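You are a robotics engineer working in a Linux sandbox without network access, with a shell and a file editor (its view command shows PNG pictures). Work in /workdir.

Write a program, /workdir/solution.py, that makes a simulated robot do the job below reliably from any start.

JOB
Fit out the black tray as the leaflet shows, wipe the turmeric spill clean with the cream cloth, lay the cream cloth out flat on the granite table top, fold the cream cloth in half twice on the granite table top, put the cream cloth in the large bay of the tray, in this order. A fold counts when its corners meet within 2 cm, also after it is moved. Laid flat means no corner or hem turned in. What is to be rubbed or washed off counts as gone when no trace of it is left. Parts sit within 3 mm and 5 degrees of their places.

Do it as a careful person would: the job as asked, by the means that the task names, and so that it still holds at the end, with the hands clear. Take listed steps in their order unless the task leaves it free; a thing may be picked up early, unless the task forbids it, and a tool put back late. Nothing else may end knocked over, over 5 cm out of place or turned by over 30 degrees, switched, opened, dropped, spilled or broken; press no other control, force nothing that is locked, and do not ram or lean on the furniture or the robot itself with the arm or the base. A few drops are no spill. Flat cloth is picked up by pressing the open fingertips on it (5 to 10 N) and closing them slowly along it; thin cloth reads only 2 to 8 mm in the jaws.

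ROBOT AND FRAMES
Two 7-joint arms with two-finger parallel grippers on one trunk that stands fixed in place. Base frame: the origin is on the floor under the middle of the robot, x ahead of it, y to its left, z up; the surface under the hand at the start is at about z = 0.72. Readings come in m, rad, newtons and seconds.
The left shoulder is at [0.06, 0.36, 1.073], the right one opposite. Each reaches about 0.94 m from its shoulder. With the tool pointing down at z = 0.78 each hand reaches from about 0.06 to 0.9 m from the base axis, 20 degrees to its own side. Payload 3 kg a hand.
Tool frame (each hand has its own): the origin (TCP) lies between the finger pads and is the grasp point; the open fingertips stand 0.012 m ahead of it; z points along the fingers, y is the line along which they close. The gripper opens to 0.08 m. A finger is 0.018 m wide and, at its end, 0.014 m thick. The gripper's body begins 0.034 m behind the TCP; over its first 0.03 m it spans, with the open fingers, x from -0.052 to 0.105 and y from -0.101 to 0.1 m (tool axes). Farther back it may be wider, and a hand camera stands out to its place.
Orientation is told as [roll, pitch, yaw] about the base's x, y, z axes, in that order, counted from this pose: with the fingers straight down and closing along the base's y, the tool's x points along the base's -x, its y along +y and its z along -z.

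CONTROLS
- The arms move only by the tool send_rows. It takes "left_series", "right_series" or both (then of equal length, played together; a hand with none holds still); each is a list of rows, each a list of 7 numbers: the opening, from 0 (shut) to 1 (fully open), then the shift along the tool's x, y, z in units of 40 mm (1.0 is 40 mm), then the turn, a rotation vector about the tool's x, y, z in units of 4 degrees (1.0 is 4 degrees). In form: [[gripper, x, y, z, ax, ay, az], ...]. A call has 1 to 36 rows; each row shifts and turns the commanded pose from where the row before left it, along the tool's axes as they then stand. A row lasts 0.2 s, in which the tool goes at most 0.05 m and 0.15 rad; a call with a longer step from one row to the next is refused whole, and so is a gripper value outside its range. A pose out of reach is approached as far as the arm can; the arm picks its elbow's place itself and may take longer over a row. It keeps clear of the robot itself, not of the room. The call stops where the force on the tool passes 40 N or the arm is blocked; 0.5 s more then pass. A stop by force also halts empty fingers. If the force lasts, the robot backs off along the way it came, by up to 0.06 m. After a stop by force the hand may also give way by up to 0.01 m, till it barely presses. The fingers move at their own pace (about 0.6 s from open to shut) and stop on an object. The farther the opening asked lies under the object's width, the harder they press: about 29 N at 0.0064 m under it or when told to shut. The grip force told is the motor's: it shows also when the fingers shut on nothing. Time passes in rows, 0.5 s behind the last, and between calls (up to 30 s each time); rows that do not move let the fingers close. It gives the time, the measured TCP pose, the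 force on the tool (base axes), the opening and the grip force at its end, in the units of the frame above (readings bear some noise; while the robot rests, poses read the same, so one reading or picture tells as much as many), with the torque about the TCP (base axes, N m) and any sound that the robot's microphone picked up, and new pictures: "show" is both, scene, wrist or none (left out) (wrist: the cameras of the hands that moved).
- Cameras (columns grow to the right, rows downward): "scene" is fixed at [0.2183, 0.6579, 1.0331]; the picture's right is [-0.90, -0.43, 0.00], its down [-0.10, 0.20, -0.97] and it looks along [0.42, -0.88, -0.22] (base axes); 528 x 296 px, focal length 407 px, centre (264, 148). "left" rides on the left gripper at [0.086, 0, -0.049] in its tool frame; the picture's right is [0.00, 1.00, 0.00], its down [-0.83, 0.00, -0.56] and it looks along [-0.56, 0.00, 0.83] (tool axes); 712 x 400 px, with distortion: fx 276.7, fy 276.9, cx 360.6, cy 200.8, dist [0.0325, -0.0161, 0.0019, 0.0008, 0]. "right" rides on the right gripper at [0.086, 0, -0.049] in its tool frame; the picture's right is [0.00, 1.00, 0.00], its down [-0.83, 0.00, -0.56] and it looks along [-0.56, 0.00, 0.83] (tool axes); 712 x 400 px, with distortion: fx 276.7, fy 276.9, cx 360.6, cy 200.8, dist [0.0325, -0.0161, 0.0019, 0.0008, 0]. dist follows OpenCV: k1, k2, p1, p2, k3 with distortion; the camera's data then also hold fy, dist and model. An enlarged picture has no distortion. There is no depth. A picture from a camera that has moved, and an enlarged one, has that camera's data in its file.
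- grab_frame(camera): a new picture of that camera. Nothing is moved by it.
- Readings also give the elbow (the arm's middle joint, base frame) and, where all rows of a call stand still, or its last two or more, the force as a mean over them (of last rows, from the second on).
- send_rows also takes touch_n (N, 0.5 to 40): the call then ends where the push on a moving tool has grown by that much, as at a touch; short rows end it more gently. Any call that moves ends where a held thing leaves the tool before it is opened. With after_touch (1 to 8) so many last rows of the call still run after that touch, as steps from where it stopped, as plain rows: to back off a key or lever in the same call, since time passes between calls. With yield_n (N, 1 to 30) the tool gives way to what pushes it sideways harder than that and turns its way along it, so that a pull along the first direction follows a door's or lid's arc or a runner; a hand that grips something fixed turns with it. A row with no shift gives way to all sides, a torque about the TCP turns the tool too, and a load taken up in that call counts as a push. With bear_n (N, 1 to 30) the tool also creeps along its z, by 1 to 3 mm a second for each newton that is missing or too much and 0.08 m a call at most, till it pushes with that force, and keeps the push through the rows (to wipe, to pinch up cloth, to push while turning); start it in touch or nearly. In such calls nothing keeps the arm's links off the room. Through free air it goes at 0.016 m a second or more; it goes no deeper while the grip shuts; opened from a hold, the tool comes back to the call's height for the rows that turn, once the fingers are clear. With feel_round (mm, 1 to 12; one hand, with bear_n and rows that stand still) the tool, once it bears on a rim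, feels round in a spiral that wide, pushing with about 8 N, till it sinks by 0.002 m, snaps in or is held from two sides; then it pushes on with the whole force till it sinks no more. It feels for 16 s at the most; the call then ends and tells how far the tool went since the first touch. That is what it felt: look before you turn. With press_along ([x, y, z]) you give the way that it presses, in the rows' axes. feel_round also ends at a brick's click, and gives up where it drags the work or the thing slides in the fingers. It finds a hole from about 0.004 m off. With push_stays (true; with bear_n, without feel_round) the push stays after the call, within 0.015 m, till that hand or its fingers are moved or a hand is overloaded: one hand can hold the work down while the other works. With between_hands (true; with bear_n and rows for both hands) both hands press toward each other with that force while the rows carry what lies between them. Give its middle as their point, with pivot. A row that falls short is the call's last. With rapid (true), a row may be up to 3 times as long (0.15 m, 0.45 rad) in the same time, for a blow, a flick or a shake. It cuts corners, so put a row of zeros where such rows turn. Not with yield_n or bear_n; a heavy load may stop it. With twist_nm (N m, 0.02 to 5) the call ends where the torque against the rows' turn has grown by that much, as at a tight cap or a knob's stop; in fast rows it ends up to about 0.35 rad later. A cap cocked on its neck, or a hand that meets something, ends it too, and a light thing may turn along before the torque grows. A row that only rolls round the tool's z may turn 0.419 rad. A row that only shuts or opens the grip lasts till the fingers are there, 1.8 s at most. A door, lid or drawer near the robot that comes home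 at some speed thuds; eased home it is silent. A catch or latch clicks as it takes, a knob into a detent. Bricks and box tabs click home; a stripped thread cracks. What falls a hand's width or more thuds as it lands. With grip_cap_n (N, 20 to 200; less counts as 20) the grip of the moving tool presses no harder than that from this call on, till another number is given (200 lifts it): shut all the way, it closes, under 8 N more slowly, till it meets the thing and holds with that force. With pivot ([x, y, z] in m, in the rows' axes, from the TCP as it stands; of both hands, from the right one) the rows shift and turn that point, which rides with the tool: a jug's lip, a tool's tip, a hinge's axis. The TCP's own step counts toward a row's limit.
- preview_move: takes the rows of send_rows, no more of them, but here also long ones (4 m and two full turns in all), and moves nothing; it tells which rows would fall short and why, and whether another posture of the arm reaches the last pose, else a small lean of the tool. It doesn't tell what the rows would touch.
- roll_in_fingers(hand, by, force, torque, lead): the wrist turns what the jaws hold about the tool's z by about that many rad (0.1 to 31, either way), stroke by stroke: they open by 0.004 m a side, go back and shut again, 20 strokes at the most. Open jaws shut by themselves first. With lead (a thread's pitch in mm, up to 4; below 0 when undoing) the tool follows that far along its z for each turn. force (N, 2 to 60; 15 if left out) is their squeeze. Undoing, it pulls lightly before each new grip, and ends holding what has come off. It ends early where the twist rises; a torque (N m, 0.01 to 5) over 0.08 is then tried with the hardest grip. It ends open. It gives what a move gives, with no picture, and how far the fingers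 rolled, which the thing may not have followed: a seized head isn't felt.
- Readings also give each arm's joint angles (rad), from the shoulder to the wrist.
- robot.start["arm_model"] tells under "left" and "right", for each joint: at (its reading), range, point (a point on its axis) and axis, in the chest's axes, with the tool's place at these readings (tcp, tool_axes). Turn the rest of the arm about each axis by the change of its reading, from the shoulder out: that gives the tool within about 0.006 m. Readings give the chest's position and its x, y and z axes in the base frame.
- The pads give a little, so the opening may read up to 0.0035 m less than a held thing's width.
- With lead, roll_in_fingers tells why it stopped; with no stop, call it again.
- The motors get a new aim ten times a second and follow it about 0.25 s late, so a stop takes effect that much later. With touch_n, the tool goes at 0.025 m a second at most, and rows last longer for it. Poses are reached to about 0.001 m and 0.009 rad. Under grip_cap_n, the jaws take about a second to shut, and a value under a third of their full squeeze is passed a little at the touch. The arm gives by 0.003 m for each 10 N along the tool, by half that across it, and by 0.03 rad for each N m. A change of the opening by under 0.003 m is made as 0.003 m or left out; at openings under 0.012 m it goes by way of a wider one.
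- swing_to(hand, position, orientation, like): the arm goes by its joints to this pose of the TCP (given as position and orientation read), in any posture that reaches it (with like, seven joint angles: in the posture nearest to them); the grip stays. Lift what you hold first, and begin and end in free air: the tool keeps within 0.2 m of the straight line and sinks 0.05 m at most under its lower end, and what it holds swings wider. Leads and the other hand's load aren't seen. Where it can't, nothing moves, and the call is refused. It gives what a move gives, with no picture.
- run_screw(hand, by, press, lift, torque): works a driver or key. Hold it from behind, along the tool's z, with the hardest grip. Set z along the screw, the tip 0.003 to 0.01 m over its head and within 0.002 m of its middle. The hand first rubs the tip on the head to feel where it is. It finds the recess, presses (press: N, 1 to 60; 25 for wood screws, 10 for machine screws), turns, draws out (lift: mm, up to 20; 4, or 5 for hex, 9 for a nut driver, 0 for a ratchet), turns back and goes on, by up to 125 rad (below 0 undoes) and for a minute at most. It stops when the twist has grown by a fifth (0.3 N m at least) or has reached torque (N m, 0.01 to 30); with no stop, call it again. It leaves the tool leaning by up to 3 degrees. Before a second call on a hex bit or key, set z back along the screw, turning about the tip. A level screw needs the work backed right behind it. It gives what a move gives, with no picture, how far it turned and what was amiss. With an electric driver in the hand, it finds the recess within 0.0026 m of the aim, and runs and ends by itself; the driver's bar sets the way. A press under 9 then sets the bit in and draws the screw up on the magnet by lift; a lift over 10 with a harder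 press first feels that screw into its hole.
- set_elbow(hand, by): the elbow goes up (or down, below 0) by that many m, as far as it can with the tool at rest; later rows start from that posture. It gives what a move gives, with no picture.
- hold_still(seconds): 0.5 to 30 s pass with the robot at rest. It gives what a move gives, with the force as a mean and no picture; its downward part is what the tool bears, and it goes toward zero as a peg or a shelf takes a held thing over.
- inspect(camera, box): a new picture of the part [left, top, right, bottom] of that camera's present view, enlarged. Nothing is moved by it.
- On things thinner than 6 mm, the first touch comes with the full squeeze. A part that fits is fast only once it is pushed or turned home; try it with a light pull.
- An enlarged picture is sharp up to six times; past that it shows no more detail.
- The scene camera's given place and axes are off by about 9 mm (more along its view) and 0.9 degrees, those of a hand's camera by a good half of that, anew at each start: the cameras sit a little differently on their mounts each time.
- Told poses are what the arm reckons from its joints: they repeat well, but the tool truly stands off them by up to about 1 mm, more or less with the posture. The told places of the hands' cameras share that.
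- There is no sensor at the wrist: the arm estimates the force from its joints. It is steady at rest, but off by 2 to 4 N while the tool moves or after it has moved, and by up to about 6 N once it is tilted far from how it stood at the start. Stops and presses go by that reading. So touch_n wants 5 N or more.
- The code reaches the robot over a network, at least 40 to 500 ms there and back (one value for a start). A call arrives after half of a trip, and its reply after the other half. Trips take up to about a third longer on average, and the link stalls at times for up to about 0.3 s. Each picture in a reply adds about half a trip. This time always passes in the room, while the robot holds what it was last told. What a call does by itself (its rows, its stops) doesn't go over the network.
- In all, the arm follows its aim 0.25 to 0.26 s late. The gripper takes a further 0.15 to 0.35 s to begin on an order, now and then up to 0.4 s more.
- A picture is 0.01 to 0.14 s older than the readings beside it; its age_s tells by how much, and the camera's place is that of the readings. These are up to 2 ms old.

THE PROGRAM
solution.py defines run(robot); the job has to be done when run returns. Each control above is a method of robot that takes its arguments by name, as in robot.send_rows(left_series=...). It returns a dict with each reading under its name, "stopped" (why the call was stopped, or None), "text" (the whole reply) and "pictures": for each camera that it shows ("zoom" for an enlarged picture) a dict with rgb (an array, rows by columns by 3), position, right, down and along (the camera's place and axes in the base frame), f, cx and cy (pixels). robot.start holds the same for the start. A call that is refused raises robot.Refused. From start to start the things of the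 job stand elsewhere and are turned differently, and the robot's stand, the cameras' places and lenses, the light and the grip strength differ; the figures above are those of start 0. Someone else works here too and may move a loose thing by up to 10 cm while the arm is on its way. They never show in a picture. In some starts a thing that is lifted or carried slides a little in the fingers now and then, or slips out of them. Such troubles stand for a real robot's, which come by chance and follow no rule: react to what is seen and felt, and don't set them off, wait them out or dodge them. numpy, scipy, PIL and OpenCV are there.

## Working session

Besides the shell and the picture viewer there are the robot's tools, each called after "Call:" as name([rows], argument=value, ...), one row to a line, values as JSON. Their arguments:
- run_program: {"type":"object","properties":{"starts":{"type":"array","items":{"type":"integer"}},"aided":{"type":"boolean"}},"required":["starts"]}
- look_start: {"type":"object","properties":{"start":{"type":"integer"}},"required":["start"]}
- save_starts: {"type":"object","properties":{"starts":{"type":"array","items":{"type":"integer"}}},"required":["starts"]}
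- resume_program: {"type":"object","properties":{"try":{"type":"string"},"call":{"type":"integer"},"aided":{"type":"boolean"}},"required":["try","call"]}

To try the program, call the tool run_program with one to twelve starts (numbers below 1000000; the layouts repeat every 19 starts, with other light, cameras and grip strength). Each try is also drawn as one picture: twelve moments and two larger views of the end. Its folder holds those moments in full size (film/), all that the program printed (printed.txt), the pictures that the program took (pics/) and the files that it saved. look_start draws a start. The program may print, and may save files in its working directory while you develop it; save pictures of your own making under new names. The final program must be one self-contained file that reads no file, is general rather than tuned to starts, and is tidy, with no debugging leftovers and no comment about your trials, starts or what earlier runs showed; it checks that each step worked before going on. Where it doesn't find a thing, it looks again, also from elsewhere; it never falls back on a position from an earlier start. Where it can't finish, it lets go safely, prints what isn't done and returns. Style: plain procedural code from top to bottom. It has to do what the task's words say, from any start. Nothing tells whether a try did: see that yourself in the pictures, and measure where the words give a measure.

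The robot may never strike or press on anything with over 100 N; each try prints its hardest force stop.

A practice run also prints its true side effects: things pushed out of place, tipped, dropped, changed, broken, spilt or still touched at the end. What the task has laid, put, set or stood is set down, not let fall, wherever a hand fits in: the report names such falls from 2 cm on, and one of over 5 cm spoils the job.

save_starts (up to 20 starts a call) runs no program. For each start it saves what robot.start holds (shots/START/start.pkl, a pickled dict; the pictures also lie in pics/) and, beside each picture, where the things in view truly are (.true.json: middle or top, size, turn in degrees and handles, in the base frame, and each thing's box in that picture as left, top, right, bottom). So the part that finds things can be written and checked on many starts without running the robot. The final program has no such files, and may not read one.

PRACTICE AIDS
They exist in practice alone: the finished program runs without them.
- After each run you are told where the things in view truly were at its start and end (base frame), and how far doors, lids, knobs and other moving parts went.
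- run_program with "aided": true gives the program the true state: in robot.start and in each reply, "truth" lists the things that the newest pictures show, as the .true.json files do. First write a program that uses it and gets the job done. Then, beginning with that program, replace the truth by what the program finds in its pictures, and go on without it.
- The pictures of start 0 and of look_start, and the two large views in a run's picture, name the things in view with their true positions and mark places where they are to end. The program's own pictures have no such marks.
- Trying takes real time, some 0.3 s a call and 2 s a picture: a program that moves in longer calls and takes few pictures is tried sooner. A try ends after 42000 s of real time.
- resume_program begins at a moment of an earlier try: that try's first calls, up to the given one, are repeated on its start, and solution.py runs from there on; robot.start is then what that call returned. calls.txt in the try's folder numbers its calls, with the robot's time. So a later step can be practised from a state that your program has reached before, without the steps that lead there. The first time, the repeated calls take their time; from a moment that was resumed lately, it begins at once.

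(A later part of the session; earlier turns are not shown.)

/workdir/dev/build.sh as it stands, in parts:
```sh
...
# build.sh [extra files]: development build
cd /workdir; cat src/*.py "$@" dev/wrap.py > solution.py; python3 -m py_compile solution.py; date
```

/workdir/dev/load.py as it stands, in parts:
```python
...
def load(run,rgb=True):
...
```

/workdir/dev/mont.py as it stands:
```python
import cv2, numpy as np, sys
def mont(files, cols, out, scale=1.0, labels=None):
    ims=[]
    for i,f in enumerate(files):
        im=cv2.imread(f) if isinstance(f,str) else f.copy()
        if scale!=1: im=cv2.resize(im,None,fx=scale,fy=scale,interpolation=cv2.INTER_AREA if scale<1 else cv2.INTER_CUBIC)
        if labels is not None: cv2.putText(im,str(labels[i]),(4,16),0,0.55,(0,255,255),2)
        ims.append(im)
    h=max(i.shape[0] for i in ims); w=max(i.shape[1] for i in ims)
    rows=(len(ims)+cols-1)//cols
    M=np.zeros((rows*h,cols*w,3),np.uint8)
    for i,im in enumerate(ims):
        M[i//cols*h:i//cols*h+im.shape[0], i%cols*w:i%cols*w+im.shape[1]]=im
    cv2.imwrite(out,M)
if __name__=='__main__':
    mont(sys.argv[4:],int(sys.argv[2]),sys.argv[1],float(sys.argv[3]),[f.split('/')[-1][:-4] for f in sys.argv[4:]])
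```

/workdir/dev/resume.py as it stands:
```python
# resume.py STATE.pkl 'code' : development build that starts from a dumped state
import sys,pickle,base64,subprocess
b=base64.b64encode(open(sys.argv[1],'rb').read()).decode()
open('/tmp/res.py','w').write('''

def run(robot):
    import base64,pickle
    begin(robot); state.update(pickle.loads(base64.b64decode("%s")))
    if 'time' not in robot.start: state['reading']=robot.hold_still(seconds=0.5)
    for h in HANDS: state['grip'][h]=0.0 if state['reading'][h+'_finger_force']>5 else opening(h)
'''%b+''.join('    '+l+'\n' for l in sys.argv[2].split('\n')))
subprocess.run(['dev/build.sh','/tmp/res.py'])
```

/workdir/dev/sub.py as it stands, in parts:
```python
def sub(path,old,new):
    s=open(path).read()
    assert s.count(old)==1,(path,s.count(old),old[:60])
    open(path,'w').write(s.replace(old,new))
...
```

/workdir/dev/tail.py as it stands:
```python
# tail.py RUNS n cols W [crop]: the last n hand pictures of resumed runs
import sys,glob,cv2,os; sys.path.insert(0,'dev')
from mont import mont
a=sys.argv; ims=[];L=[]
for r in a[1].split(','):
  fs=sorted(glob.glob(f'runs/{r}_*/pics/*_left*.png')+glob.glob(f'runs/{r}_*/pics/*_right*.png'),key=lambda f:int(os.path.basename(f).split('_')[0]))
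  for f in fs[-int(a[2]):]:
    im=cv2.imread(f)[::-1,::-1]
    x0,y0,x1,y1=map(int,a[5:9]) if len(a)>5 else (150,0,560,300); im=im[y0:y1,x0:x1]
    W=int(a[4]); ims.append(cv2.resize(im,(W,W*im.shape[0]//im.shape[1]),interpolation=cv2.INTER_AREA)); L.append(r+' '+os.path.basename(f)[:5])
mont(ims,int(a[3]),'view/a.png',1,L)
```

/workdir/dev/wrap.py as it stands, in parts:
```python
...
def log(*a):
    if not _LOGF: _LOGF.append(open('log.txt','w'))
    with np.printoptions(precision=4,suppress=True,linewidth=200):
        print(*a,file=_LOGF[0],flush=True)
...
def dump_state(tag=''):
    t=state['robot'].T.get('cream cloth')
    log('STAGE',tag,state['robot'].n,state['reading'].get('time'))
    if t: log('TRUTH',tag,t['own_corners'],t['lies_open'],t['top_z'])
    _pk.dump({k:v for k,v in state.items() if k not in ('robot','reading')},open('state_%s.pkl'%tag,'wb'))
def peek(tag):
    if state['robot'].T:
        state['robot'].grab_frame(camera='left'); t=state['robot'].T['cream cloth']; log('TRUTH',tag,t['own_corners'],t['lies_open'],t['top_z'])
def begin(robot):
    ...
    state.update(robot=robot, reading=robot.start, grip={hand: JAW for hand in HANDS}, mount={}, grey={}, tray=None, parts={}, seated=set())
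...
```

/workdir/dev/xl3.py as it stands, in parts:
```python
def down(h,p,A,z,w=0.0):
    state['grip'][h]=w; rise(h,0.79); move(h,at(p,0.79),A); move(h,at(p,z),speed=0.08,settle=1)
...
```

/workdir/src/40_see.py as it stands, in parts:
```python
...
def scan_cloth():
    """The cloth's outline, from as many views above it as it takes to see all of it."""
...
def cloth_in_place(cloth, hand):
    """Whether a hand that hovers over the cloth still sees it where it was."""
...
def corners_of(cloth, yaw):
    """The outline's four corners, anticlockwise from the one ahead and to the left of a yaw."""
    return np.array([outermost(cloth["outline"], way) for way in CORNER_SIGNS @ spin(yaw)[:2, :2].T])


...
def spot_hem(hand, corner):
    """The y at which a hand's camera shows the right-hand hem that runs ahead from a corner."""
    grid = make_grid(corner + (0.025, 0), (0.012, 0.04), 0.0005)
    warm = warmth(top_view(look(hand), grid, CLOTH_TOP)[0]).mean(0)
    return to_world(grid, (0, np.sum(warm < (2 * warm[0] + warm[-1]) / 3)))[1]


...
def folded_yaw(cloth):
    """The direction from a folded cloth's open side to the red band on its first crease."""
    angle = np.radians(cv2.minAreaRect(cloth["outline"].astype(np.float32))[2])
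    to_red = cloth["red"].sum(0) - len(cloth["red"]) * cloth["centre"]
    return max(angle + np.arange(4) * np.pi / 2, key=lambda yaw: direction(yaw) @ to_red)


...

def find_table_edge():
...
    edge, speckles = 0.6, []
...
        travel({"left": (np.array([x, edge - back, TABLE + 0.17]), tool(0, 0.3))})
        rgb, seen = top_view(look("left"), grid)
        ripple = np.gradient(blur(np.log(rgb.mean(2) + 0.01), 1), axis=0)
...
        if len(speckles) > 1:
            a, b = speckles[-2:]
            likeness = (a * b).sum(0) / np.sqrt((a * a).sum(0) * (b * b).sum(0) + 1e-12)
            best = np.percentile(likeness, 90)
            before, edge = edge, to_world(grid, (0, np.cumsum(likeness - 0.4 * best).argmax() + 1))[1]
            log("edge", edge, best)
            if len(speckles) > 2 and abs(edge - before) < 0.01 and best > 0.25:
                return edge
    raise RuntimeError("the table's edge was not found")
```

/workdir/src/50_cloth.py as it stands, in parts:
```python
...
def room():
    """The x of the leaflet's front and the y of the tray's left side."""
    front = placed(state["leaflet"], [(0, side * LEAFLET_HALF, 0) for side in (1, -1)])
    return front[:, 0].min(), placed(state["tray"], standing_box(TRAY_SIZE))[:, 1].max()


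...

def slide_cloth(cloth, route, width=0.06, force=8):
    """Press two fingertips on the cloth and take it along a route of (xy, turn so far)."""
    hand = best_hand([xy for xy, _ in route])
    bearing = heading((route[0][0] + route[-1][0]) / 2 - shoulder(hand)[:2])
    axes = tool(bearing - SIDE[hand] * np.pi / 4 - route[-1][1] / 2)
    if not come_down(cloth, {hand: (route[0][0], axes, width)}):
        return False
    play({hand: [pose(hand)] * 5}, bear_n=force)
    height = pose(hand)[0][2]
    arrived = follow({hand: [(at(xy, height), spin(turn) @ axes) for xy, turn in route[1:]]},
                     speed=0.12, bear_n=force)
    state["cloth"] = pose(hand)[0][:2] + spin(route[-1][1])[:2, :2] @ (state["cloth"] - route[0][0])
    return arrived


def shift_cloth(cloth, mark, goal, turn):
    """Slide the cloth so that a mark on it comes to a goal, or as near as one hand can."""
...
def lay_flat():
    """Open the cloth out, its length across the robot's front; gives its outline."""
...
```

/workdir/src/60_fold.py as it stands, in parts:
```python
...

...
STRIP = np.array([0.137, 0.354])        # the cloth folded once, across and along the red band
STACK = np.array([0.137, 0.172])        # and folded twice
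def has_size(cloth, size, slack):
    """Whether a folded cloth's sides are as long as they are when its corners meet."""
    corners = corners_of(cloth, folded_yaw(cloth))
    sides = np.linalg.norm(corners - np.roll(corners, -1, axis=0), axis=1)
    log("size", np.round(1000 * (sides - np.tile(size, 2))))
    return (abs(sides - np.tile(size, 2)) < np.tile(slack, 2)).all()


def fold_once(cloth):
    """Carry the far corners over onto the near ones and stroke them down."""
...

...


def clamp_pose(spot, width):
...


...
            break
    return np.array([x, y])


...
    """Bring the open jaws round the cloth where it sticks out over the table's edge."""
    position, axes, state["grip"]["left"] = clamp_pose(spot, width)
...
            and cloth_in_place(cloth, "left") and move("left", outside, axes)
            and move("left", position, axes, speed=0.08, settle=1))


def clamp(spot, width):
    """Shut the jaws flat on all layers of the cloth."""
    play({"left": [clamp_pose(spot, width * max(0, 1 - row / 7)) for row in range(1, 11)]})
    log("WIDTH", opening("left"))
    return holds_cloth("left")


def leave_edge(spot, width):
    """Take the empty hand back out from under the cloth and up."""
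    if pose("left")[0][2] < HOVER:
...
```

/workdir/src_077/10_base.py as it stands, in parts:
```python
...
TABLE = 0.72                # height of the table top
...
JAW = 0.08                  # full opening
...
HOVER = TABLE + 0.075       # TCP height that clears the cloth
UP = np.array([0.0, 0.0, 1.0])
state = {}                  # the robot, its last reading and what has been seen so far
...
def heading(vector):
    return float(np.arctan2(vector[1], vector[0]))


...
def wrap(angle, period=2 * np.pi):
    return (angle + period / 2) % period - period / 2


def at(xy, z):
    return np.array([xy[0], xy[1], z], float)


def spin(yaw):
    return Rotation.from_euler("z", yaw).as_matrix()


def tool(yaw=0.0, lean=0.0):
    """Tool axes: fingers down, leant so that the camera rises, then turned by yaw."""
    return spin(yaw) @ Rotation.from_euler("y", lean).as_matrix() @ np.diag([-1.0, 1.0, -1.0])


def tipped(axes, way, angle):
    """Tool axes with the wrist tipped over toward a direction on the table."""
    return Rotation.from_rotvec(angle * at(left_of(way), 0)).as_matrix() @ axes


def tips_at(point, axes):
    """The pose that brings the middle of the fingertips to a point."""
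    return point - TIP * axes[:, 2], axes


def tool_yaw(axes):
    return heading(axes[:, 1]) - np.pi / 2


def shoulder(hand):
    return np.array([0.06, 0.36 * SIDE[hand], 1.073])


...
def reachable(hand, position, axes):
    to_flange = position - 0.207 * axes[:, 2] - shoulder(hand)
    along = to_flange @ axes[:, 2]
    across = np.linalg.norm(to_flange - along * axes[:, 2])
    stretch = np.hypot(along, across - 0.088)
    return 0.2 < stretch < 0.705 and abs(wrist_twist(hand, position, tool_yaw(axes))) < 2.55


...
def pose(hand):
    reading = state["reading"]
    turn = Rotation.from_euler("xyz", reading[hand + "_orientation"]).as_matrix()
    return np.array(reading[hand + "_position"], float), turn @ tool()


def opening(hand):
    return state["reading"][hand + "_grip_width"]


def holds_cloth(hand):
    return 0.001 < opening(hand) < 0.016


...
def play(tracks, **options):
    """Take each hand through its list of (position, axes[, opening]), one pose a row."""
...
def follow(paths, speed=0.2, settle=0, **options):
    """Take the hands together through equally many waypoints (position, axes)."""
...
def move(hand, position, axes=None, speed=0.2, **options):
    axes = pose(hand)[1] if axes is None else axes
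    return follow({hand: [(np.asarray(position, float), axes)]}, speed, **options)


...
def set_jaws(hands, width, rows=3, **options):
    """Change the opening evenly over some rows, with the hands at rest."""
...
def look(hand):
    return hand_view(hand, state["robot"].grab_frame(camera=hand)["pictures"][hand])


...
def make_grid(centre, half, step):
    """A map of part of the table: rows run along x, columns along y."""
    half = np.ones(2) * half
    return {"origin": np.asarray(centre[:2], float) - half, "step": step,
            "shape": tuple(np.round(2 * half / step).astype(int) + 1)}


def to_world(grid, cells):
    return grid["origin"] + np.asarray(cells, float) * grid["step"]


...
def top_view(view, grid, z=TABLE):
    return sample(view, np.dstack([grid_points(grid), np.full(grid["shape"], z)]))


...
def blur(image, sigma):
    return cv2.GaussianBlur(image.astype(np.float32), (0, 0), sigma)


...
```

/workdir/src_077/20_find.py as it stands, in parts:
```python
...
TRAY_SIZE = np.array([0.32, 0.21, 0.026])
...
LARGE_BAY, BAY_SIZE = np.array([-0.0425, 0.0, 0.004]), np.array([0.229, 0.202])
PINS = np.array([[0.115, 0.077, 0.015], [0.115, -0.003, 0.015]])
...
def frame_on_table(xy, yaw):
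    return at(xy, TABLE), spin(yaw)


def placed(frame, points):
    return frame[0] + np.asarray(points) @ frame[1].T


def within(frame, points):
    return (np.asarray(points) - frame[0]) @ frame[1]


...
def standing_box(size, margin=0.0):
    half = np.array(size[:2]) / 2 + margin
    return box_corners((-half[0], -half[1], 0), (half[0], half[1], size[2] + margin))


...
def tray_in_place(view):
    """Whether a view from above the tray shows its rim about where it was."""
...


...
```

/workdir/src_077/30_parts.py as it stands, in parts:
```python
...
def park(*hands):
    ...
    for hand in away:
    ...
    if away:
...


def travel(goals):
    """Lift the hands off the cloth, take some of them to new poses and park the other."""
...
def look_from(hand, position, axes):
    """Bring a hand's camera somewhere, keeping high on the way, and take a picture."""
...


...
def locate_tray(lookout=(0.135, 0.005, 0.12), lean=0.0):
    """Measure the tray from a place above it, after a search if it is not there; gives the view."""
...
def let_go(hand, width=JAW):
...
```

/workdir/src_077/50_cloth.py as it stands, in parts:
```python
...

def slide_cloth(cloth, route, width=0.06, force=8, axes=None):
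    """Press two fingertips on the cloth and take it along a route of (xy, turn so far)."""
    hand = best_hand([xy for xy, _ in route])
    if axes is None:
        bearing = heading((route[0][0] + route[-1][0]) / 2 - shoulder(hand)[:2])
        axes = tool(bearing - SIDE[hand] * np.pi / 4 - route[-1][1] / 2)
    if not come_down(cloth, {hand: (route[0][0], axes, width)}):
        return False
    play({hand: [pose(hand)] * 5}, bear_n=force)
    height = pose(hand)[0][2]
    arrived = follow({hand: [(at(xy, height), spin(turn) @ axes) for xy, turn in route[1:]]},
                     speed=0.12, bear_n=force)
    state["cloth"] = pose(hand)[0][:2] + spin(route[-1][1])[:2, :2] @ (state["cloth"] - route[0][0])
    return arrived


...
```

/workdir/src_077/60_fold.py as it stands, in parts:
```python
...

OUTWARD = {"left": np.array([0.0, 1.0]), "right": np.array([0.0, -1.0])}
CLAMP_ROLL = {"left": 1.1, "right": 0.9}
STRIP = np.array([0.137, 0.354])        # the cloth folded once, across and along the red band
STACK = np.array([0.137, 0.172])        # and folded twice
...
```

```bash
cd /workdir; cp -r src src_077; cat dev/sub.py; python3 - <<'E'
import re
s=open('src/60_fold.py').read()
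a=s.index('def edge_pose'); head=s[:a]
head=head.replace('''OUTWARD = {"left": np.array([0.0, 1.0]), "right": np.array([0.0, -1.0])}
CLAMP_ROLL = {"left": 1.1, "right": 0.9}
''','''OUTWARD = np.array([0.0, 1.0])          # over the table's left edge, the only one with room
CLAMP_ROLL = 1.1
''')
tail='''def edge_pose(xy, height, roll):
    """The left hand with its fingertips over a point and its wrist tipped to the left."""
    return tips_at(at(xy, TABLE + height), tipped(tool(), OUTWARD, roll))


def clamp_pose(spot, width):
    """The left hand at the table's edge; as its jaws shut, the lower finger rises beside the edge."""
    position, axes = edge_pose(spot, 0.003, CLAMP_ROLL)
    sunk = np.sin(CLAMP_ROLL) - 0.34
    return position - width * (axes[:, 1] / 2 + sunk * UP), axes, width


def clamp_spot():
    """Where along the table's edge the left hand can come in from outside."""
    y = find_table_edge() + 0.005
    for x in np.arange(0.52, 0.39, -0.01):
        if reachable("left", *clamp_pose((x, y + 0.075), JAW)[:2]):
            break
    return np.array([x, y])


def reach_edge(cloth, spot, width, **other_hand):
    """Bring the open jaws round the cloth where it sticks out over the table's edge."""
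    position, axes, state["grip"]["left"] = clamp_pose(spot, width)
    outside = position + at(0.055 * OUTWARD, 0)
    return (travel({"left": (at(outside, TABLE + 0.1), axes), **other_hand})
            and cloth_in_place(cloth, "left") and move("left", outside, axes)
            and move("left", position, axes, speed=0.08, settle=1))


def clamp(spot, width):
    """Shut the jaws flat on all layers of the cloth."""
    play({"left": [clamp_pose(spot, width * max(0, 1 - row / 7)) for row in range(1, 11)]})
    log("WIDTH", opening("left"))
    return holds_cloth("left")


def leave_edge(spot, width):
    """Take the empty hand back out from under the cloth and up."""
    if pose("left")[0][2] < HOVER:
        position, axes, state["grip"]["left"] = clamp_pose(spot + 0.055 * OUTWARD, width)
        follow({"left": [(position, axes), (at(position, TABLE + 0.1), axes)]}, speed=0.08)


def withdraw(width):
    """Open the jaws a little and draw them off the cloth backward."""
    set_jaws(["left"], width, rows=2)
    position, axes = pose("left")
    move("left", position - 0.04 * axes[:, 2], speed=0.08)


def fold_again():
    """Slide one end of the strip over the table's edge, take it there and lay it on the other."""
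    spot, inset, length = state["spot"], 0.063, None
    for _ in range(8):
        cloth = scan_cloth()
        if length is None and not has_size(cloth, STRIP, (0.022, 0.03)):
            return False
        _, outer, inner, _ = corners_of(cloth, folded_yaw(cloth))
        length = length or np.linalg.norm(outer - inner)
        goal = spot + (-inset, 0.017 - length)
        turn = wrap(np.pi / 2 - heading(outer - inner))
        log("strip", inner - goal, turn, length)
        if np.abs(inner - goal).max() > 0.005 or abs(turn) > 0.035:
            shift_cloth(cloth, inner, goal, turn)
            continue
        start = np.array([outer[0] + inset, spot[1]])
        lookout = at(inner + (0.02, -0.15), TABLE + 0.2), tool(0, 0.4)
        if reach_edge(cloth, start, 0.06, right=lookout):
            # The right camera watches how far the closing jaws draw the strip in.
            drawn = -spot_hem("right", inner)
            if clamp(start, 0.06):
                drawn += spot_hem("right", inner)
                break
        leave_edge(start, 0.06)
    else:
        return False
    log("drawn", drawn)
    park("right")
    end = inner + (inset, V["short"] + 2 * drawn)
    arc = [edge_pose(start + share * (end - start), height, roll)
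           for share, height, roll in ((0.01, 0.022, 0.9), (0.06, 0.045, 0.5), (0.16, 0.062, 0),
                                       (0.32, 0.07, -0.45), (0.55, 0.07, -0.7), (0.85, 0.055, -0.7),
                                       (1, 0.031, -0.6))]
    follow({"left": arc}, speed=0.1)
    peek("arc")
    withdraw(0.025)
    state["cloth"] = inner + STACK / 2
    return has_size(scan_cloth(), STACK, (0.028, 0.028))


def fold_cloth():
    """Lay the cloth out flat and fold it twice; a fold that went askew is shaken out again."""
    state["spot"] = clamp_spot()
    dump_state("edge")
    for _ in range(4):
        cloth = lay_flat()
        dump_state("flat")
        if fold_once(cloth) and fold_again():
            return
    raise RuntimeError("the corners of the folded cloth would not meet")


# ---------------------------------------------------------------- stowing

def overlook_tray():
    state["grip"]["right"] = JAW
    locate_tray((0.0, 0.0, 0.24), 0.3)
    return state["tray"]


def slide_tray(goal):
    """Take the tray by its rim and slide it past the leaflet to a frame."""
    handle = np.array([0.0, 0.103, 0.024])
    for _ in range(4):
        tray = state["tray"]
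        lane = min(tray[0][0], goal[0][0])
        frames = [tray] + [(at((lane, frame[0][1]), TABLE), frame[1]) for frame in (tray, goal)] + [goal]
        route = [(placed(frame, handle), frame[1] @ tool()) for frame in frames]
        if tray_in_place(look_from("right", route[0][0] + 0.09 * UP - 0.02 * tray[1][:, 1], route[0][1])):
            state["grip"]["right"] = 0.02
            move("right", route[0][0] + 0.025 * UP, speed=0.12, settle=1)
            if move("right", route[0][0], speed=0.03, touch_n=10):
                set_jaws(["right"], 0.0, rows=2, grip_cap_n=25)
                log("WIDTH", opening("right"))
                follow({"right": route[1:]}, speed=0.07, settle=1)
            let_go("right", 0.02)
        log("tray off", placed(overlook_tray(), PINS) - placed(goal, PINS))
        if abs(placed(state["tray"], standing_box(TRAY_SIZE)) - placed(goal, standing_box(TRAY_SIZE))).max() < 0.02:
            return
    raise RuntimeError("the tray could not be slid to its place")


def take_stack():
    """Slide the folded cloth till its open end sticks out over the table's edge; take it there."""
    spot = state["spot"]
    for _ in range(10):
        cloth = scan_cloth()
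        centre, turn = cloth["centre"], wrap(V["yaw"] - folded_yaw(cloth))
        square = (cloth["outline"] - centre) @ spin(-turn)[:2, :2]
        mark = np.array([V["inset"], square[abs(square[:, 0] - V["inset"]) < 0.012, 1].max()])
        goal = spot + (0, V["over"]) - mark
        log("stack", centre - goal, turn)
        if abs(turn) > 0.3:
            clear = np.minimum(centre, spot - (0, 0.15))
            slide_cloth(cloth, [(centre, 0), (clear, turn / 2), (spot - (0, 0.13), turn)])
        elif np.abs((centre - goal) * (0.3, 1)).max() > 0.004 or abs(turn) > 0.08:
            slide_cloth(cloth, [(centre, 0), (goal, turn)])
        else:
            start = np.array([centre[0] + spin(-turn)[0, :2] @ mark, spot[1]])
            if reach_edge(cloth, start, JAW) and clamp(start, JAW):
                return start
            leave_edge(start, JAW)
    raise RuntimeError("the folded cloth could not be taken up")


def lay_in_bay(start):
    """Turn the held cloth over toward the tray, draw it in over the rim and set it down."""
    tray = state["tray"]
    lane = LARGE_BAY[0] + V["inset"]
    rising = [edge_pose(start - (0, y), height, roll) for y, height, roll in V["rise"]]
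    falling = [edge_pose(placed(tray, (lane, y, 0)), height, roll) for y, height, roll in V["fall"]]
    peek("held")
    follow({"left": rising}, speed=0.1)
    peek("s")
    follow({"left": falling[:2]}, speed=0.1)
    peek("s")
    follow({"left": falling[2:]}, speed=0.1)
    log("WIDTH", opening("left")); peek("in")
    state["cloth"] = placed(tray, LARGE_BAY)[:2]
    withdraw(0.028)


def stow():
    """Only the left hand can take the folded cloth, so the tray is drawn near and then put back."""
    home = overlook_tray()
    slide_tray(frame_on_table((min(0.6, room()[0] - 0.19), min(0.0, state["cloth"][1] - 0.27)), 0.0))
    lay_in_bay(take_stack())
    overlook_tray()
    slide_tray(home)
    state["cloth"] = placed(state["tray"], LARGE_BAY)[:2]
    cloth = scan_cloth()
    outline = within(state["tray"], np.insert(cloth["outline"], 2, TABLE, axis=1)) - LARGE_BAY
    log("bay", outline.min(0), outline.max(0))
    if (abs(outline[:, :2]) > BAY_SIZE / 2 + 0.01).any():
        raise RuntimeError("the cloth did not come to lie in the bay")
    if not has_size(cloth, STACK, (0.028, 0.028)):
        raise RuntimeError("the cloth lies in the bay, but its folds have shifted")
'''
open('src/60_fold.py','w').write(head+tail)
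s=open('src/40_see.py').read()
a=s.index('def find_table_edge')
s=s[:a]+'''def find_table_edge():
    """The y of the table's left edge: only the top looks the same from two places."""
    grid = make_grid((0.47, 0.65), (0.08, 0.3), 0.001)
    edge, speckles = 0.6, []
    for x, back in ((0.45, 0.12), (0.51, 0.05), (0.47, 0.05), (0.51, 0.02), (0.46, 0.03)):
        travel({"left": (np.array([x, edge - back, TABLE + 0.17]), tool(0, 0.3))})
        rgb, seen = top_view(look("left"), grid)
        ripple = np.gradient(blur(np.log(rgb.mean(2) + 0.01), 1), axis=0)
        speckles.append(ripple.clip(-0.02, 0.02) * seen)
        if len(speckles) > 1:
            a, b = speckles[-2:]
            likeness = (a * b).sum(0) / np.sqrt((a * a).sum(0) * (b * b).sum(0) + 1e-12)
            best = np.percentile(likeness, 90)
            before, edge = edge, to_world(grid, (0, np.cumsum(likeness - 0.4 * best).argmax() + 1))[1]
            log("edge", edge, best)
            if len(speckles) > 2 and abs(edge - before) < 0.01 and best > 0.25:
                return edge
    raise RuntimeError("the table's edge was not found")
'''
open('src/40_see.py','w').write(s)
s=open('src/50_cloth.py').read()
s=s.replace('force=8, axes=None):','force=8):').replace('''    if axes is None:
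        bearing = heading((route[0][0] + route[-1][0]) / 2 - shoulder(hand)[:2])
        axes = tool(''','''    bearing = heading((route[0][0] + route[-1][0]) / 2 - shoulder(hand)[:2])
    axes = tool(''')
open('src/50_cloth.py','w').write(s)
s=open('dev/wrap.py').read()
s=s[:s.index('V=dict')]+'''V=dict(b=0.02,short=0.022,yaw=np.pi,inset=0.012,over=0.024,
  rise=((0.003,0.025,0.9),(0.019,0.055,0.5),(0.05,0.09,0),(0.1,0.12,-0.3)),
  fall=((0.17,0.12,-0.5),(0.09,0.1,-0.7),(0,0.06,-0.7),(-0.056,0.035,-0.6)))
'''
s=s.replace("camera='right' if tag in ('held','in','s') else 'left'","camera='left'")
open('dev/wrap.py','w').write(s)
E
python3 dev/resume.py runs/076_start399/state_fold2.pkl 'stow(); dump_state("stowed")'; python3 dev/undef.py; python3 -c "
import pickle; s=pickle.load(open('/workdir/runs/076_start399/state_fold2.pkl','rb')); print(s.keys(), s['spot'], s['cloth'])"
```

```text
def sub(path,old,new):
    s=open(path).read()
    assert s.count(old)==1,(path,s.count(old),old[:60])
    open(path,'w').write(s.replace(old,new))
def redef(path,name,new):
    "replace a top-level function"
    import re
    s=open(path).read()
    m=re.search(r'^def %s\(.*?(?=^\S(?<!\)))'%name,s+'\nX',re.S|re.M)
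    a=m.start(); m2=re.compile(r'\n\n\n(?=\S)|\n*\Z').search(s,a); 
    end=m2.start()
    new=new.strip('\n')
    s=s[:a]+new+s[end:] if new else s[:a]+s[m2.end():]
    open(path,'w').write(s.rstrip('\n')+'\n')
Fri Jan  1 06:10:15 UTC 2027
unused set()
dict_keys(['grip', 'mount', 'grey', 'tray', 'parts', 'seated', 'leaflet', 'cloth', 'spot']) [0.52  0.537] [0.52225 0.287  ]
```

Call:
resume_program(try="076_start399", call=174, aided=true)

```text
start 399: the program ran to its end; ended at 377 s after 23 calls; force stops 0; side effects: none; picture: runs/078_start399/film.png
truly, at the start (base frame, m): yellow rack middle [0.742, -0.272, 0.734], turned -100.0 degrees; white soap tub middle [0.706, -0.069, 0.742], turned -57.0 degrees; green scourer middle [0.601, -0.287, 0.73], turned 88.0 degrees; cream cloth middle [0.582, 0.195, 0.725], its own corners [[0.594, 0.227, 0.725], [0.382, 0.143, 0.724], [0.515, 0.233, 0.722], [0.785, 0.244, 0.721]], 57% lying open; turmeric spill middle [0.59, -0.15, 0.72], turned -90.0 degrees; granite table top top [0.65, -0.15, 0.72], turned -90.0 degrees; large bay of the tray top [0.602, -0.485, 0.724], turned -90.0 degrees; black tray middle [0.645, -0.485, 0.733], turned -90.0 degrees
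truly, at the end (base frame, m): yellow rack middle [0.762, -0.447, 0.738], turned -90.0 degrees; white soap tub middle [0.763, -0.547, 0.746], turned -42.0 degrees; green scourer middle [0.763, -0.446, 0.762], turned 90.0 degrees; cream cloth middle [0.52, 0.289, 0.727], its own corners [[0.46, 0.206, 0.724], [0.455, 0.212, 0.725], [0.457, 0.201, 0.721], [0.456, 0.201, 0.723]], 27% lying open; granite table top top [0.65, -0.15, 0.72], turned -90.0 degrees; large bay of the tray top [0.604, -0.484, 0.724], turned -90.0 degrees; black tray middle [0.647, -0.484, 0.733], turned -90.0 degrees
EXC RuntimeError: the tray could not be slid to its place
```

```bash
cd /workdir; cut -c1-200 runs/078_start399/log.txt | grep -v grab_frame | head -24; python3 dev/tail.py 078 2 2 712 0 0 712 400
```

```text
  #1 354.7 send_  L [0.3804, 0.4391, 0.9904] [-0.003, 0.009, 0.003] F[1.6, 1.0, -1.3] w0.08 
  #2 357.0 send_  R [0.6481, -0.4832, 0.9587] [0.005, 0.3, 0.005] F[0.7, -1.8, -0.6] w0.0794 
rim [ 0.6485 -0.4837  0.72  ] 0.29 [75. 71.] 195
  part rack [ 0.76   -0.4484  0.724 ] 94.2 5.4 0.0
  #4 359.2 send_  R [0.6479, -0.3996, 0.8347] [-0.005, 0.0, 0.007] F[0.9, -0.3, -0.6] w0.0794 
in place [ 0. 79.]
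  #6 360.5 send_  R [0.6481, -0.4002, 0.879] [-0.005, 0.002, 0.007] F[1.1, -0.3, -0.9] w0.0794 
  #7 362.0 send_  R [0.6483, -0.4839, 0.9606] [0.007, 0.298, 0.002] F[0.0, -1.1, -2.0] w0.0794 
rim [ 0.6482 -0.4837  0.72  ] 0.32 [74. 68.] 195
  part rack [ 0.7602 -0.4481  0.724 ] 94.2 5.07 0.0
tray off [[ 0.0482 -0.4826  0.    ]
 [ 0.0486 -0.4826  0.    ]]
  #9 364.2 send_  R [0.648, -0.4003, 0.8341] [-0.003, -0.002, 0.005] F[0.6, -0.8, 0.6] w0.0794 
in place [ 0. 81.]
  #11 365.5 send_  R [0.6476, -0.4005, 0.879] [-0.003, -0.002, 0.005] F[0.3, -1.3, -0.5] w0.0794 
  #12 367.0 send_  R [0.6489, -0.4827, 0.9601] [0.002, 0.3, 0.01] F[1.1, -1.4, 0.7] w0.0794 
rim [ 0.6483 -0.4837  0.72  ] 0.3 [75. 72.] 195
  part rack [ 0.7597 -0.4491  0.724 ] 94.8 7.21 0.0
tray off [[ 0.0482 -0.4826  0.    ]
 [ 0.0486 -0.4826  0.    ]]
  #14 369.1 send_  R [0.6484, -0.4005, 0.8346] [-0.001, 0.0, 0.003] F[1.7, -0.7, -0.4] w0.0794 
in place [ 0. 83.]
  #16 370.4 send_  R [0.6484, -0.4007, 0.879] [-0.001, 0.0, 0.002] F[0.4, 0.2, -0.9] w0.0794 
  #17 371.9 send_  R [0.6483, -0.4826, 0.9602] [-0.004, 0.304, 0.006] F[1.1, 0.0, -0.4] w0.0794 
```

View /workdir/view/a.png

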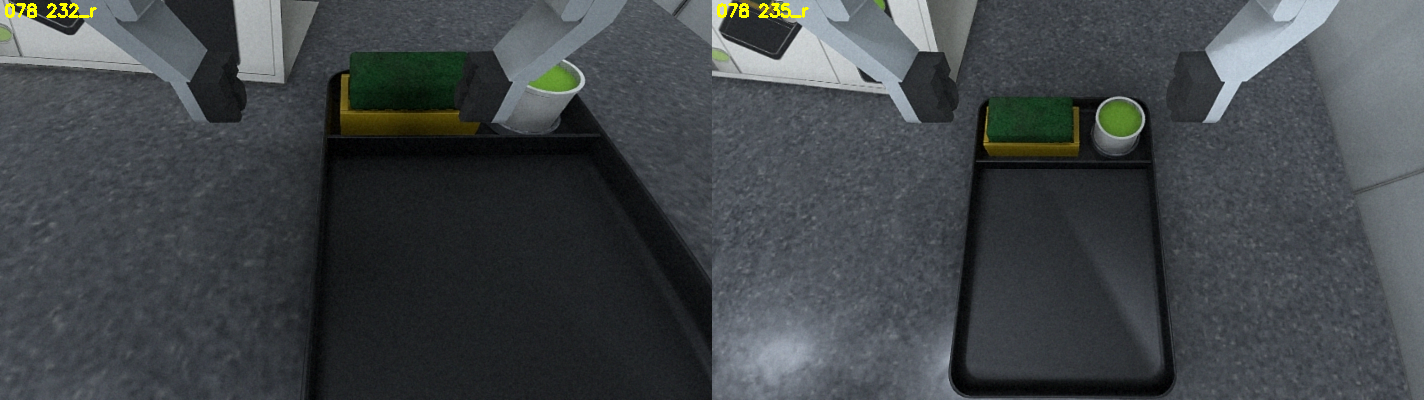

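```bash
cd /workdir; python3 - <<'E'
import sys; sys.path.insert(0,'dev')
from sub import *
sub('src/60_fold.py','''        if tray_in_place(look_from("right", route[0][0] + 0.09 * UP - 0.02 * tray[1][:, 1], route[0][1])):
            state["grip"]["right"] = 0.02
            move("right", route[0][0] + 0.025 * UP, speed=0.12, settle=1)
''','''        if tray_in_place(look_from("right", placed(tray, (-0.07, 0.07, 0.11)), tray[1] @ tool(0, 0.4))):
            state["grip"]["right"] = 0.02
            move("right", route[0][0] + 0.025 * UP, route[0][1], speed=0.12, settle=1)
''')
E
python3 dev/resume.py runs/076_start399/state_fold2.pkl 'stow(); dump_state("stowed")'
```

```text
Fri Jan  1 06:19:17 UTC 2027
```

Call:
resume_program(try="076_start399", call=174, aided=true)

```text
start 399: the program ran to its end; ended at 407 s after 28 calls; force stops 0; side effects: none; picture: runs/079_start399/film.png
truly, at the start (base frame, m): yellow rack middle [0.742, -0.272, 0.734], turned -100.0 degrees; white soap tub middle [0.706, -0.069, 0.742], turned -57.0 degrees; green scourer middle [0.601, -0.287, 0.73], turned 88.0 degrees; cream cloth middle [0.582, 0.195, 0.725], its own corners [[0.594, 0.227, 0.725], [0.382, 0.143, 0.724], [0.515, 0.233, 0.722], [0.785, 0.244, 0.721]], 57% lying open; turmeric spill middle [0.59, -0.15, 0.72], turned -90.0 degrees; granite table top top [0.65, -0.15, 0.72], turned -90.0 degrees; large bay of the tray top [0.602, -0.485, 0.724], turned -90.0 degrees; black tray middle [0.645, -0.485, 0.733], turned -90.0 degrees
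truly, at the end (base frame, m): yellow rack middle [0.716, 0.034, 0.738], turned -90.0 degrees; white soap tub middle [0.716, -0.066, 0.746], turned -43.0 degrees; green scourer middle [0.717, 0.034, 0.762], turned 90.0 degrees; cream cloth middle [0.52, 0.289, 0.727], its own corners [[0.46, 0.206, 0.724], [0.455, 0.212, 0.725], [0.457, 0.201, 0.721], [0.456, 0.201, 0.723]], 27% lying open; granite table top top [0.65, -0.15, 0.72], turned -90.0 degrees; large bay of the tray top [0.558, -0.002, 0.724], turned -90.0 degrees; black tray middle [0.601, -0.002, 0.733], turned -90.0 degrees
EXC RuntimeError: the tray was not found
```

```bash
cd /workdir; cut -c1-170 runs/079_start399/log.txt | grep -v grab_frame
```

```text
  #1 354.7 send_  L [0.3804, 0.4391, 0.9904] [-0.003, 0.009, 0.003] F[1.6, 1.0, -1.3] w0.08 
  #2 357.0 send_  R [0.6481, -0.4832, 0.9587] [0.005, 0.3, 0.005] F[0.7, -1.8, -0.6] w0.0794 
rim [ 0.6485 -0.4837  0.72  ] 0.29 [75. 71.] 195
  part rack [ 0.76   -0.4484  0.724 ] 94.2 5.4 0.0
  #4 359.4 send_  R [0.5782, -0.4129, 0.8304] [-0.002, 0.4, 0.009] F[1.3, -1.1, -0.4] w0.0794 
in place [60. 74.]
  #6 361.5 send_  R [0.6484, -0.3811, 0.7694] [0.0, 0.0, 0.0] F[0.9, -0.4, 0.0] w0.0198 
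  #7 363.1 send_ {'touch_n': 10} R [0.6473, -0.38, 0.7439] [0.0, 0.0, 0.0] F[1.9, -1.4, -0.3] w0.0198 
  #8 365.2 send_ {'grip_cap_n': 25} R [0.6473, -0.3801, 0.7435] [0.0, 0.0, 0.002] F[1.9, -1.0, 0.5] w0.0029 
WIDTH 0.0029
  #9 373.2 send_  R [0.5996, 0.0622, 0.7434] [0.002, 0.002, -0.002] F[-0.2, -1.2, -0.1] w0.0029 
  #10 375.7 send_  R [0.6014, 0.1025, 0.744] [0.002, 0.0, -0.002] F[0.1, -1.7, -1.3] w0.0029 
  #11 377.5 send_  R [0.6017, 0.1018, 0.745] [-0.005, -0.004, -0.002] F[1.0, -1.4, -0.7] w0.0198 
  #12 378.7 send_  R [0.6018, 0.1021, 0.7746] [-0.007, -0.003, -0.002] F[0.9, -1.3, -1.0] w0.0198 
  #13 381.3 send_  R [0.6019, 0.102, 0.8792] [-0.002, 0.0, -0.002] F[1.0, 0.0, 0.5] w0.08 
  #14 385.2 send_  R [0.6498, -0.4833, 0.9607] [0.0, 0.302, 0.01] F[2.1, -1.1, -0.7] w0.08 
  #16 388.1 send_  R [0.4605, -0.1989, 1.0398] [0.0, -0.154, 0.0] F[1.1, -0.5, 0.4] w0.08 
  #18 390.5 send_  R [0.3786, -0.4395, 0.9899] [0.005, -0.002, -0.003] F[0.4, 1.8, 0.0] w0.08 
  #19 392.9 send_  L [0.4597, 0.1996, 1.0396] [0.0, -0.143, 0.004] F[2.0, 2.6, 0.7] w0.08 
  #21 395.4 send_  L [0.3808, 0.441, 0.9895] [-0.003, -0.007, -0.005] F[2.7, -1.2, -1.3] w0.08 
  #22 398.5 send_  R [0.499, -0.0491, 1.039] [-0.007, 0.405, 0.0] F[1.0, -2.4, -0.5] w0.08 
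  #24 401.3 send_  R [0.6005, -0.3506, 1.0389] [0.003, 0.202, 0.004] F[0.7, -1.8, -0.5] w0.08 
  #26 403.7 send_  R [0.3799, -0.4381, 0.9886] [0.003, -0.007, -0.007] F[1.5, -0.3, -0.6] w0.08 
  #27 406.5 send_  L [0.5496, 0.3006, 1.0397] [0.002, 0.398, 0.003] F[1.3, 0.5, -0.8] w0.08 
Traceback (most recent call last):
  File "solution.py", line 1808, in run
    try: _run(spy)
         ~~~~^^^^^
  File "solution.py", line 1776, in run
    stow(); dump_state("stowed")
    ~~~~^^
  File "solution.py", line 1727, in stow
    slide_tray(frame_on_table((min(0.6, room()[0] - 0.19), min(0.0, state["cloth"][1] - 0.27)), 0.0))
    ~~~~~~~~~~^^^^^^^^^^^^^^^^^^^^^^^^^^^^^^^^^^^^^^^^^^^^^^^^^^^^^^^^^^^^^^^^^^^^^^^^^^^^^^^^^^^^^^^
  File "solution.py", line 1678, in slide_tray
    log("tray off", placed(overlook_tray(), PINS) - placed(goal, PINS))
                           ~~~~~~~~~~~~~^^
  File "solution.py", line 1658, in overlook_tray
    locate_tray((0.0, 0.0, 0.24), 0.3)
    ~~~~~~~~~~~^^^^^^^^^^^^^^^^^^^^^^^
  File "solution.py", line 767, in locate_tray
    raise RuntimeError("the tray was not found")
RuntimeError: the tray was not found

wall 112.59113621711731
```

```bash
cd /workdir; python3 - <<'E'
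import sys; sys.path.insert(0,'dev')
from sub import *
sub('src/60_fold.py','''                follow({"right": route[1:]}, speed=0.07, settle=1)
''','''                follow({"right": route[1:]}, speed=0.09, settle=1)
                position, axes = pose("right")
                state["tray"] = frame_on_table(position - spin(tool_yaw(axes)) @ handle, tool_yaw(axes))
''')
E
python3 dev/resume.py runs/076_start399/state_fold2.pkl 'stow(); dump_state("stowed")'; python3 dev/tail.py 079 5 3 470 0 0 712 400; cat dev/load.py
```

```text
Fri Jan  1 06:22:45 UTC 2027
import pickle,glob,cv2,os,re,numpy as np
def load(run,rgb=True):
    d=run if os.path.isdir(run) else 'runs/'+run
    C=[]
    with open(d+'/calls.pkl','rb') as f:
        while True:
            try: C.append(pickle.load(f))
            except EOFError: break
    for cam in ('left','right','scene','zoom'):
        fs=sorted(glob.glob(f'{d}/pics/*_{cam}.png'),key=lambda f:int(os.path.basename(f).split('_')[0]))
        ps=[c[2]['pictures'][cam] for c in C if cam in c[2]['pictures']]
        if len(fs)!=len(ps): fs=fs[len(fs)-len(ps):] if len(fs)>len(ps) else [None]*(len(ps)-len(fs))+fs
        for f,p in zip(fs,ps):
            p['file']=f
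            if rgb and f: p['rgb']=cv2.imread(f)[...,::-1].copy()
    return C
def truths(C):
    T={}
    for c in C:
        for x in c[2].get('truth') or []: T[x['name']]=x
    return T
```

View /workdir/view/a.png

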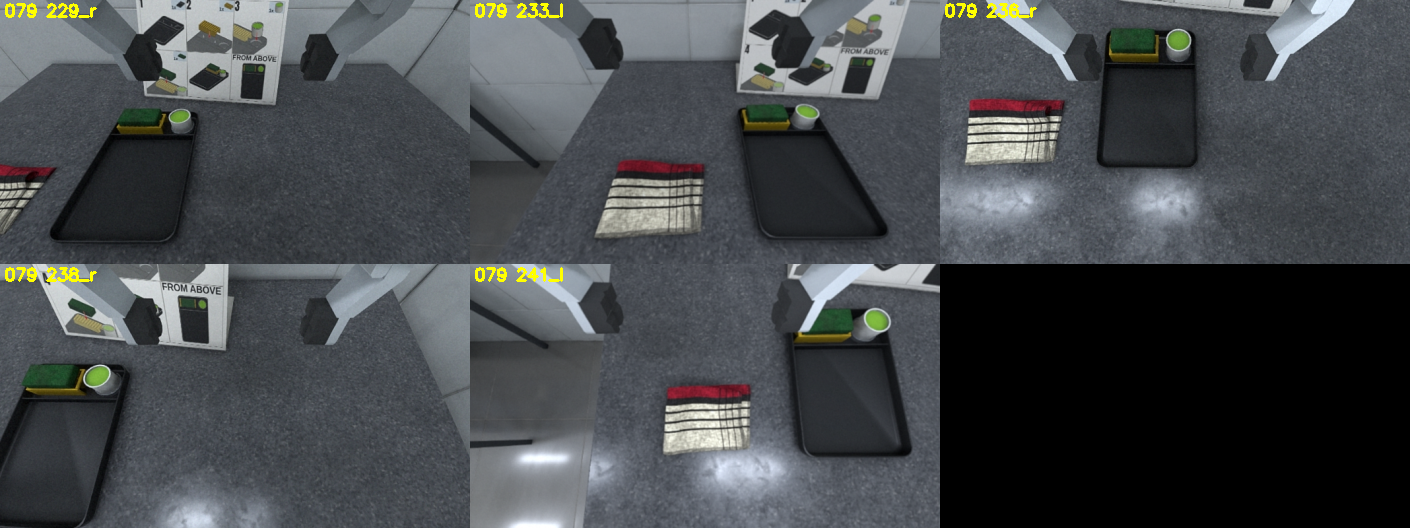

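Call:
resume_program(try="076_start399", call=174, aided=true)

```text
start 399: the program ran to its end; ended at 495 s after 93 calls; force stops 0; side effects: wd cloth is still touched; picture: runs/080_start399/film.png
truly, at the start (base frame, m): yellow rack middle [0.742, -0.272, 0.734], turned -100.0 degrees; white soap tub middle [0.706, -0.069, 0.742], turned -57.0 degrees; green scourer middle [0.601, -0.287, 0.73], turned 88.0 degrees; cream cloth middle [0.582, 0.195, 0.725], its own corners [[0.594, 0.227, 0.725], [0.382, 0.143, 0.724], [0.515, 0.233, 0.722], [0.785, 0.244, 0.721]], 57% lying open; turmeric spill middle [0.59, -0.15, 0.72], turned -90.0 degrees; granite table top top [0.65, -0.15, 0.72], turned -90.0 degrees; large bay of the tray top [0.602, -0.485, 0.724], turned -90.0 degrees; black tray middle [0.645, -0.485, 0.733], turned -90.0 degrees
truly, at the end (base frame, m): yellow rack middle [0.714, 0.036, 0.738], turned -90.0 degrees; white soap tub middle [0.714, -0.064, 0.746], turned -43.0 degrees; green scourer middle [0.715, 0.037, 0.762], turned 90.0 degrees; cream cloth middle [0.505, 0.511, 0.711], its own corners [[0.571, 0.552, 0.671], [0.568, 0.559, 0.673], [0.566, 0.534, 0.652], [0.563, 0.556, 0.653]], 19% lying open; granite table top top [0.65, -0.15, 0.72], turned -90.0 degrees; large bay of the tray top [0.556, 0.0, 0.724], turned -90.0 degrees
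EXC RuntimeError: the folded cloth could not be taken up
```

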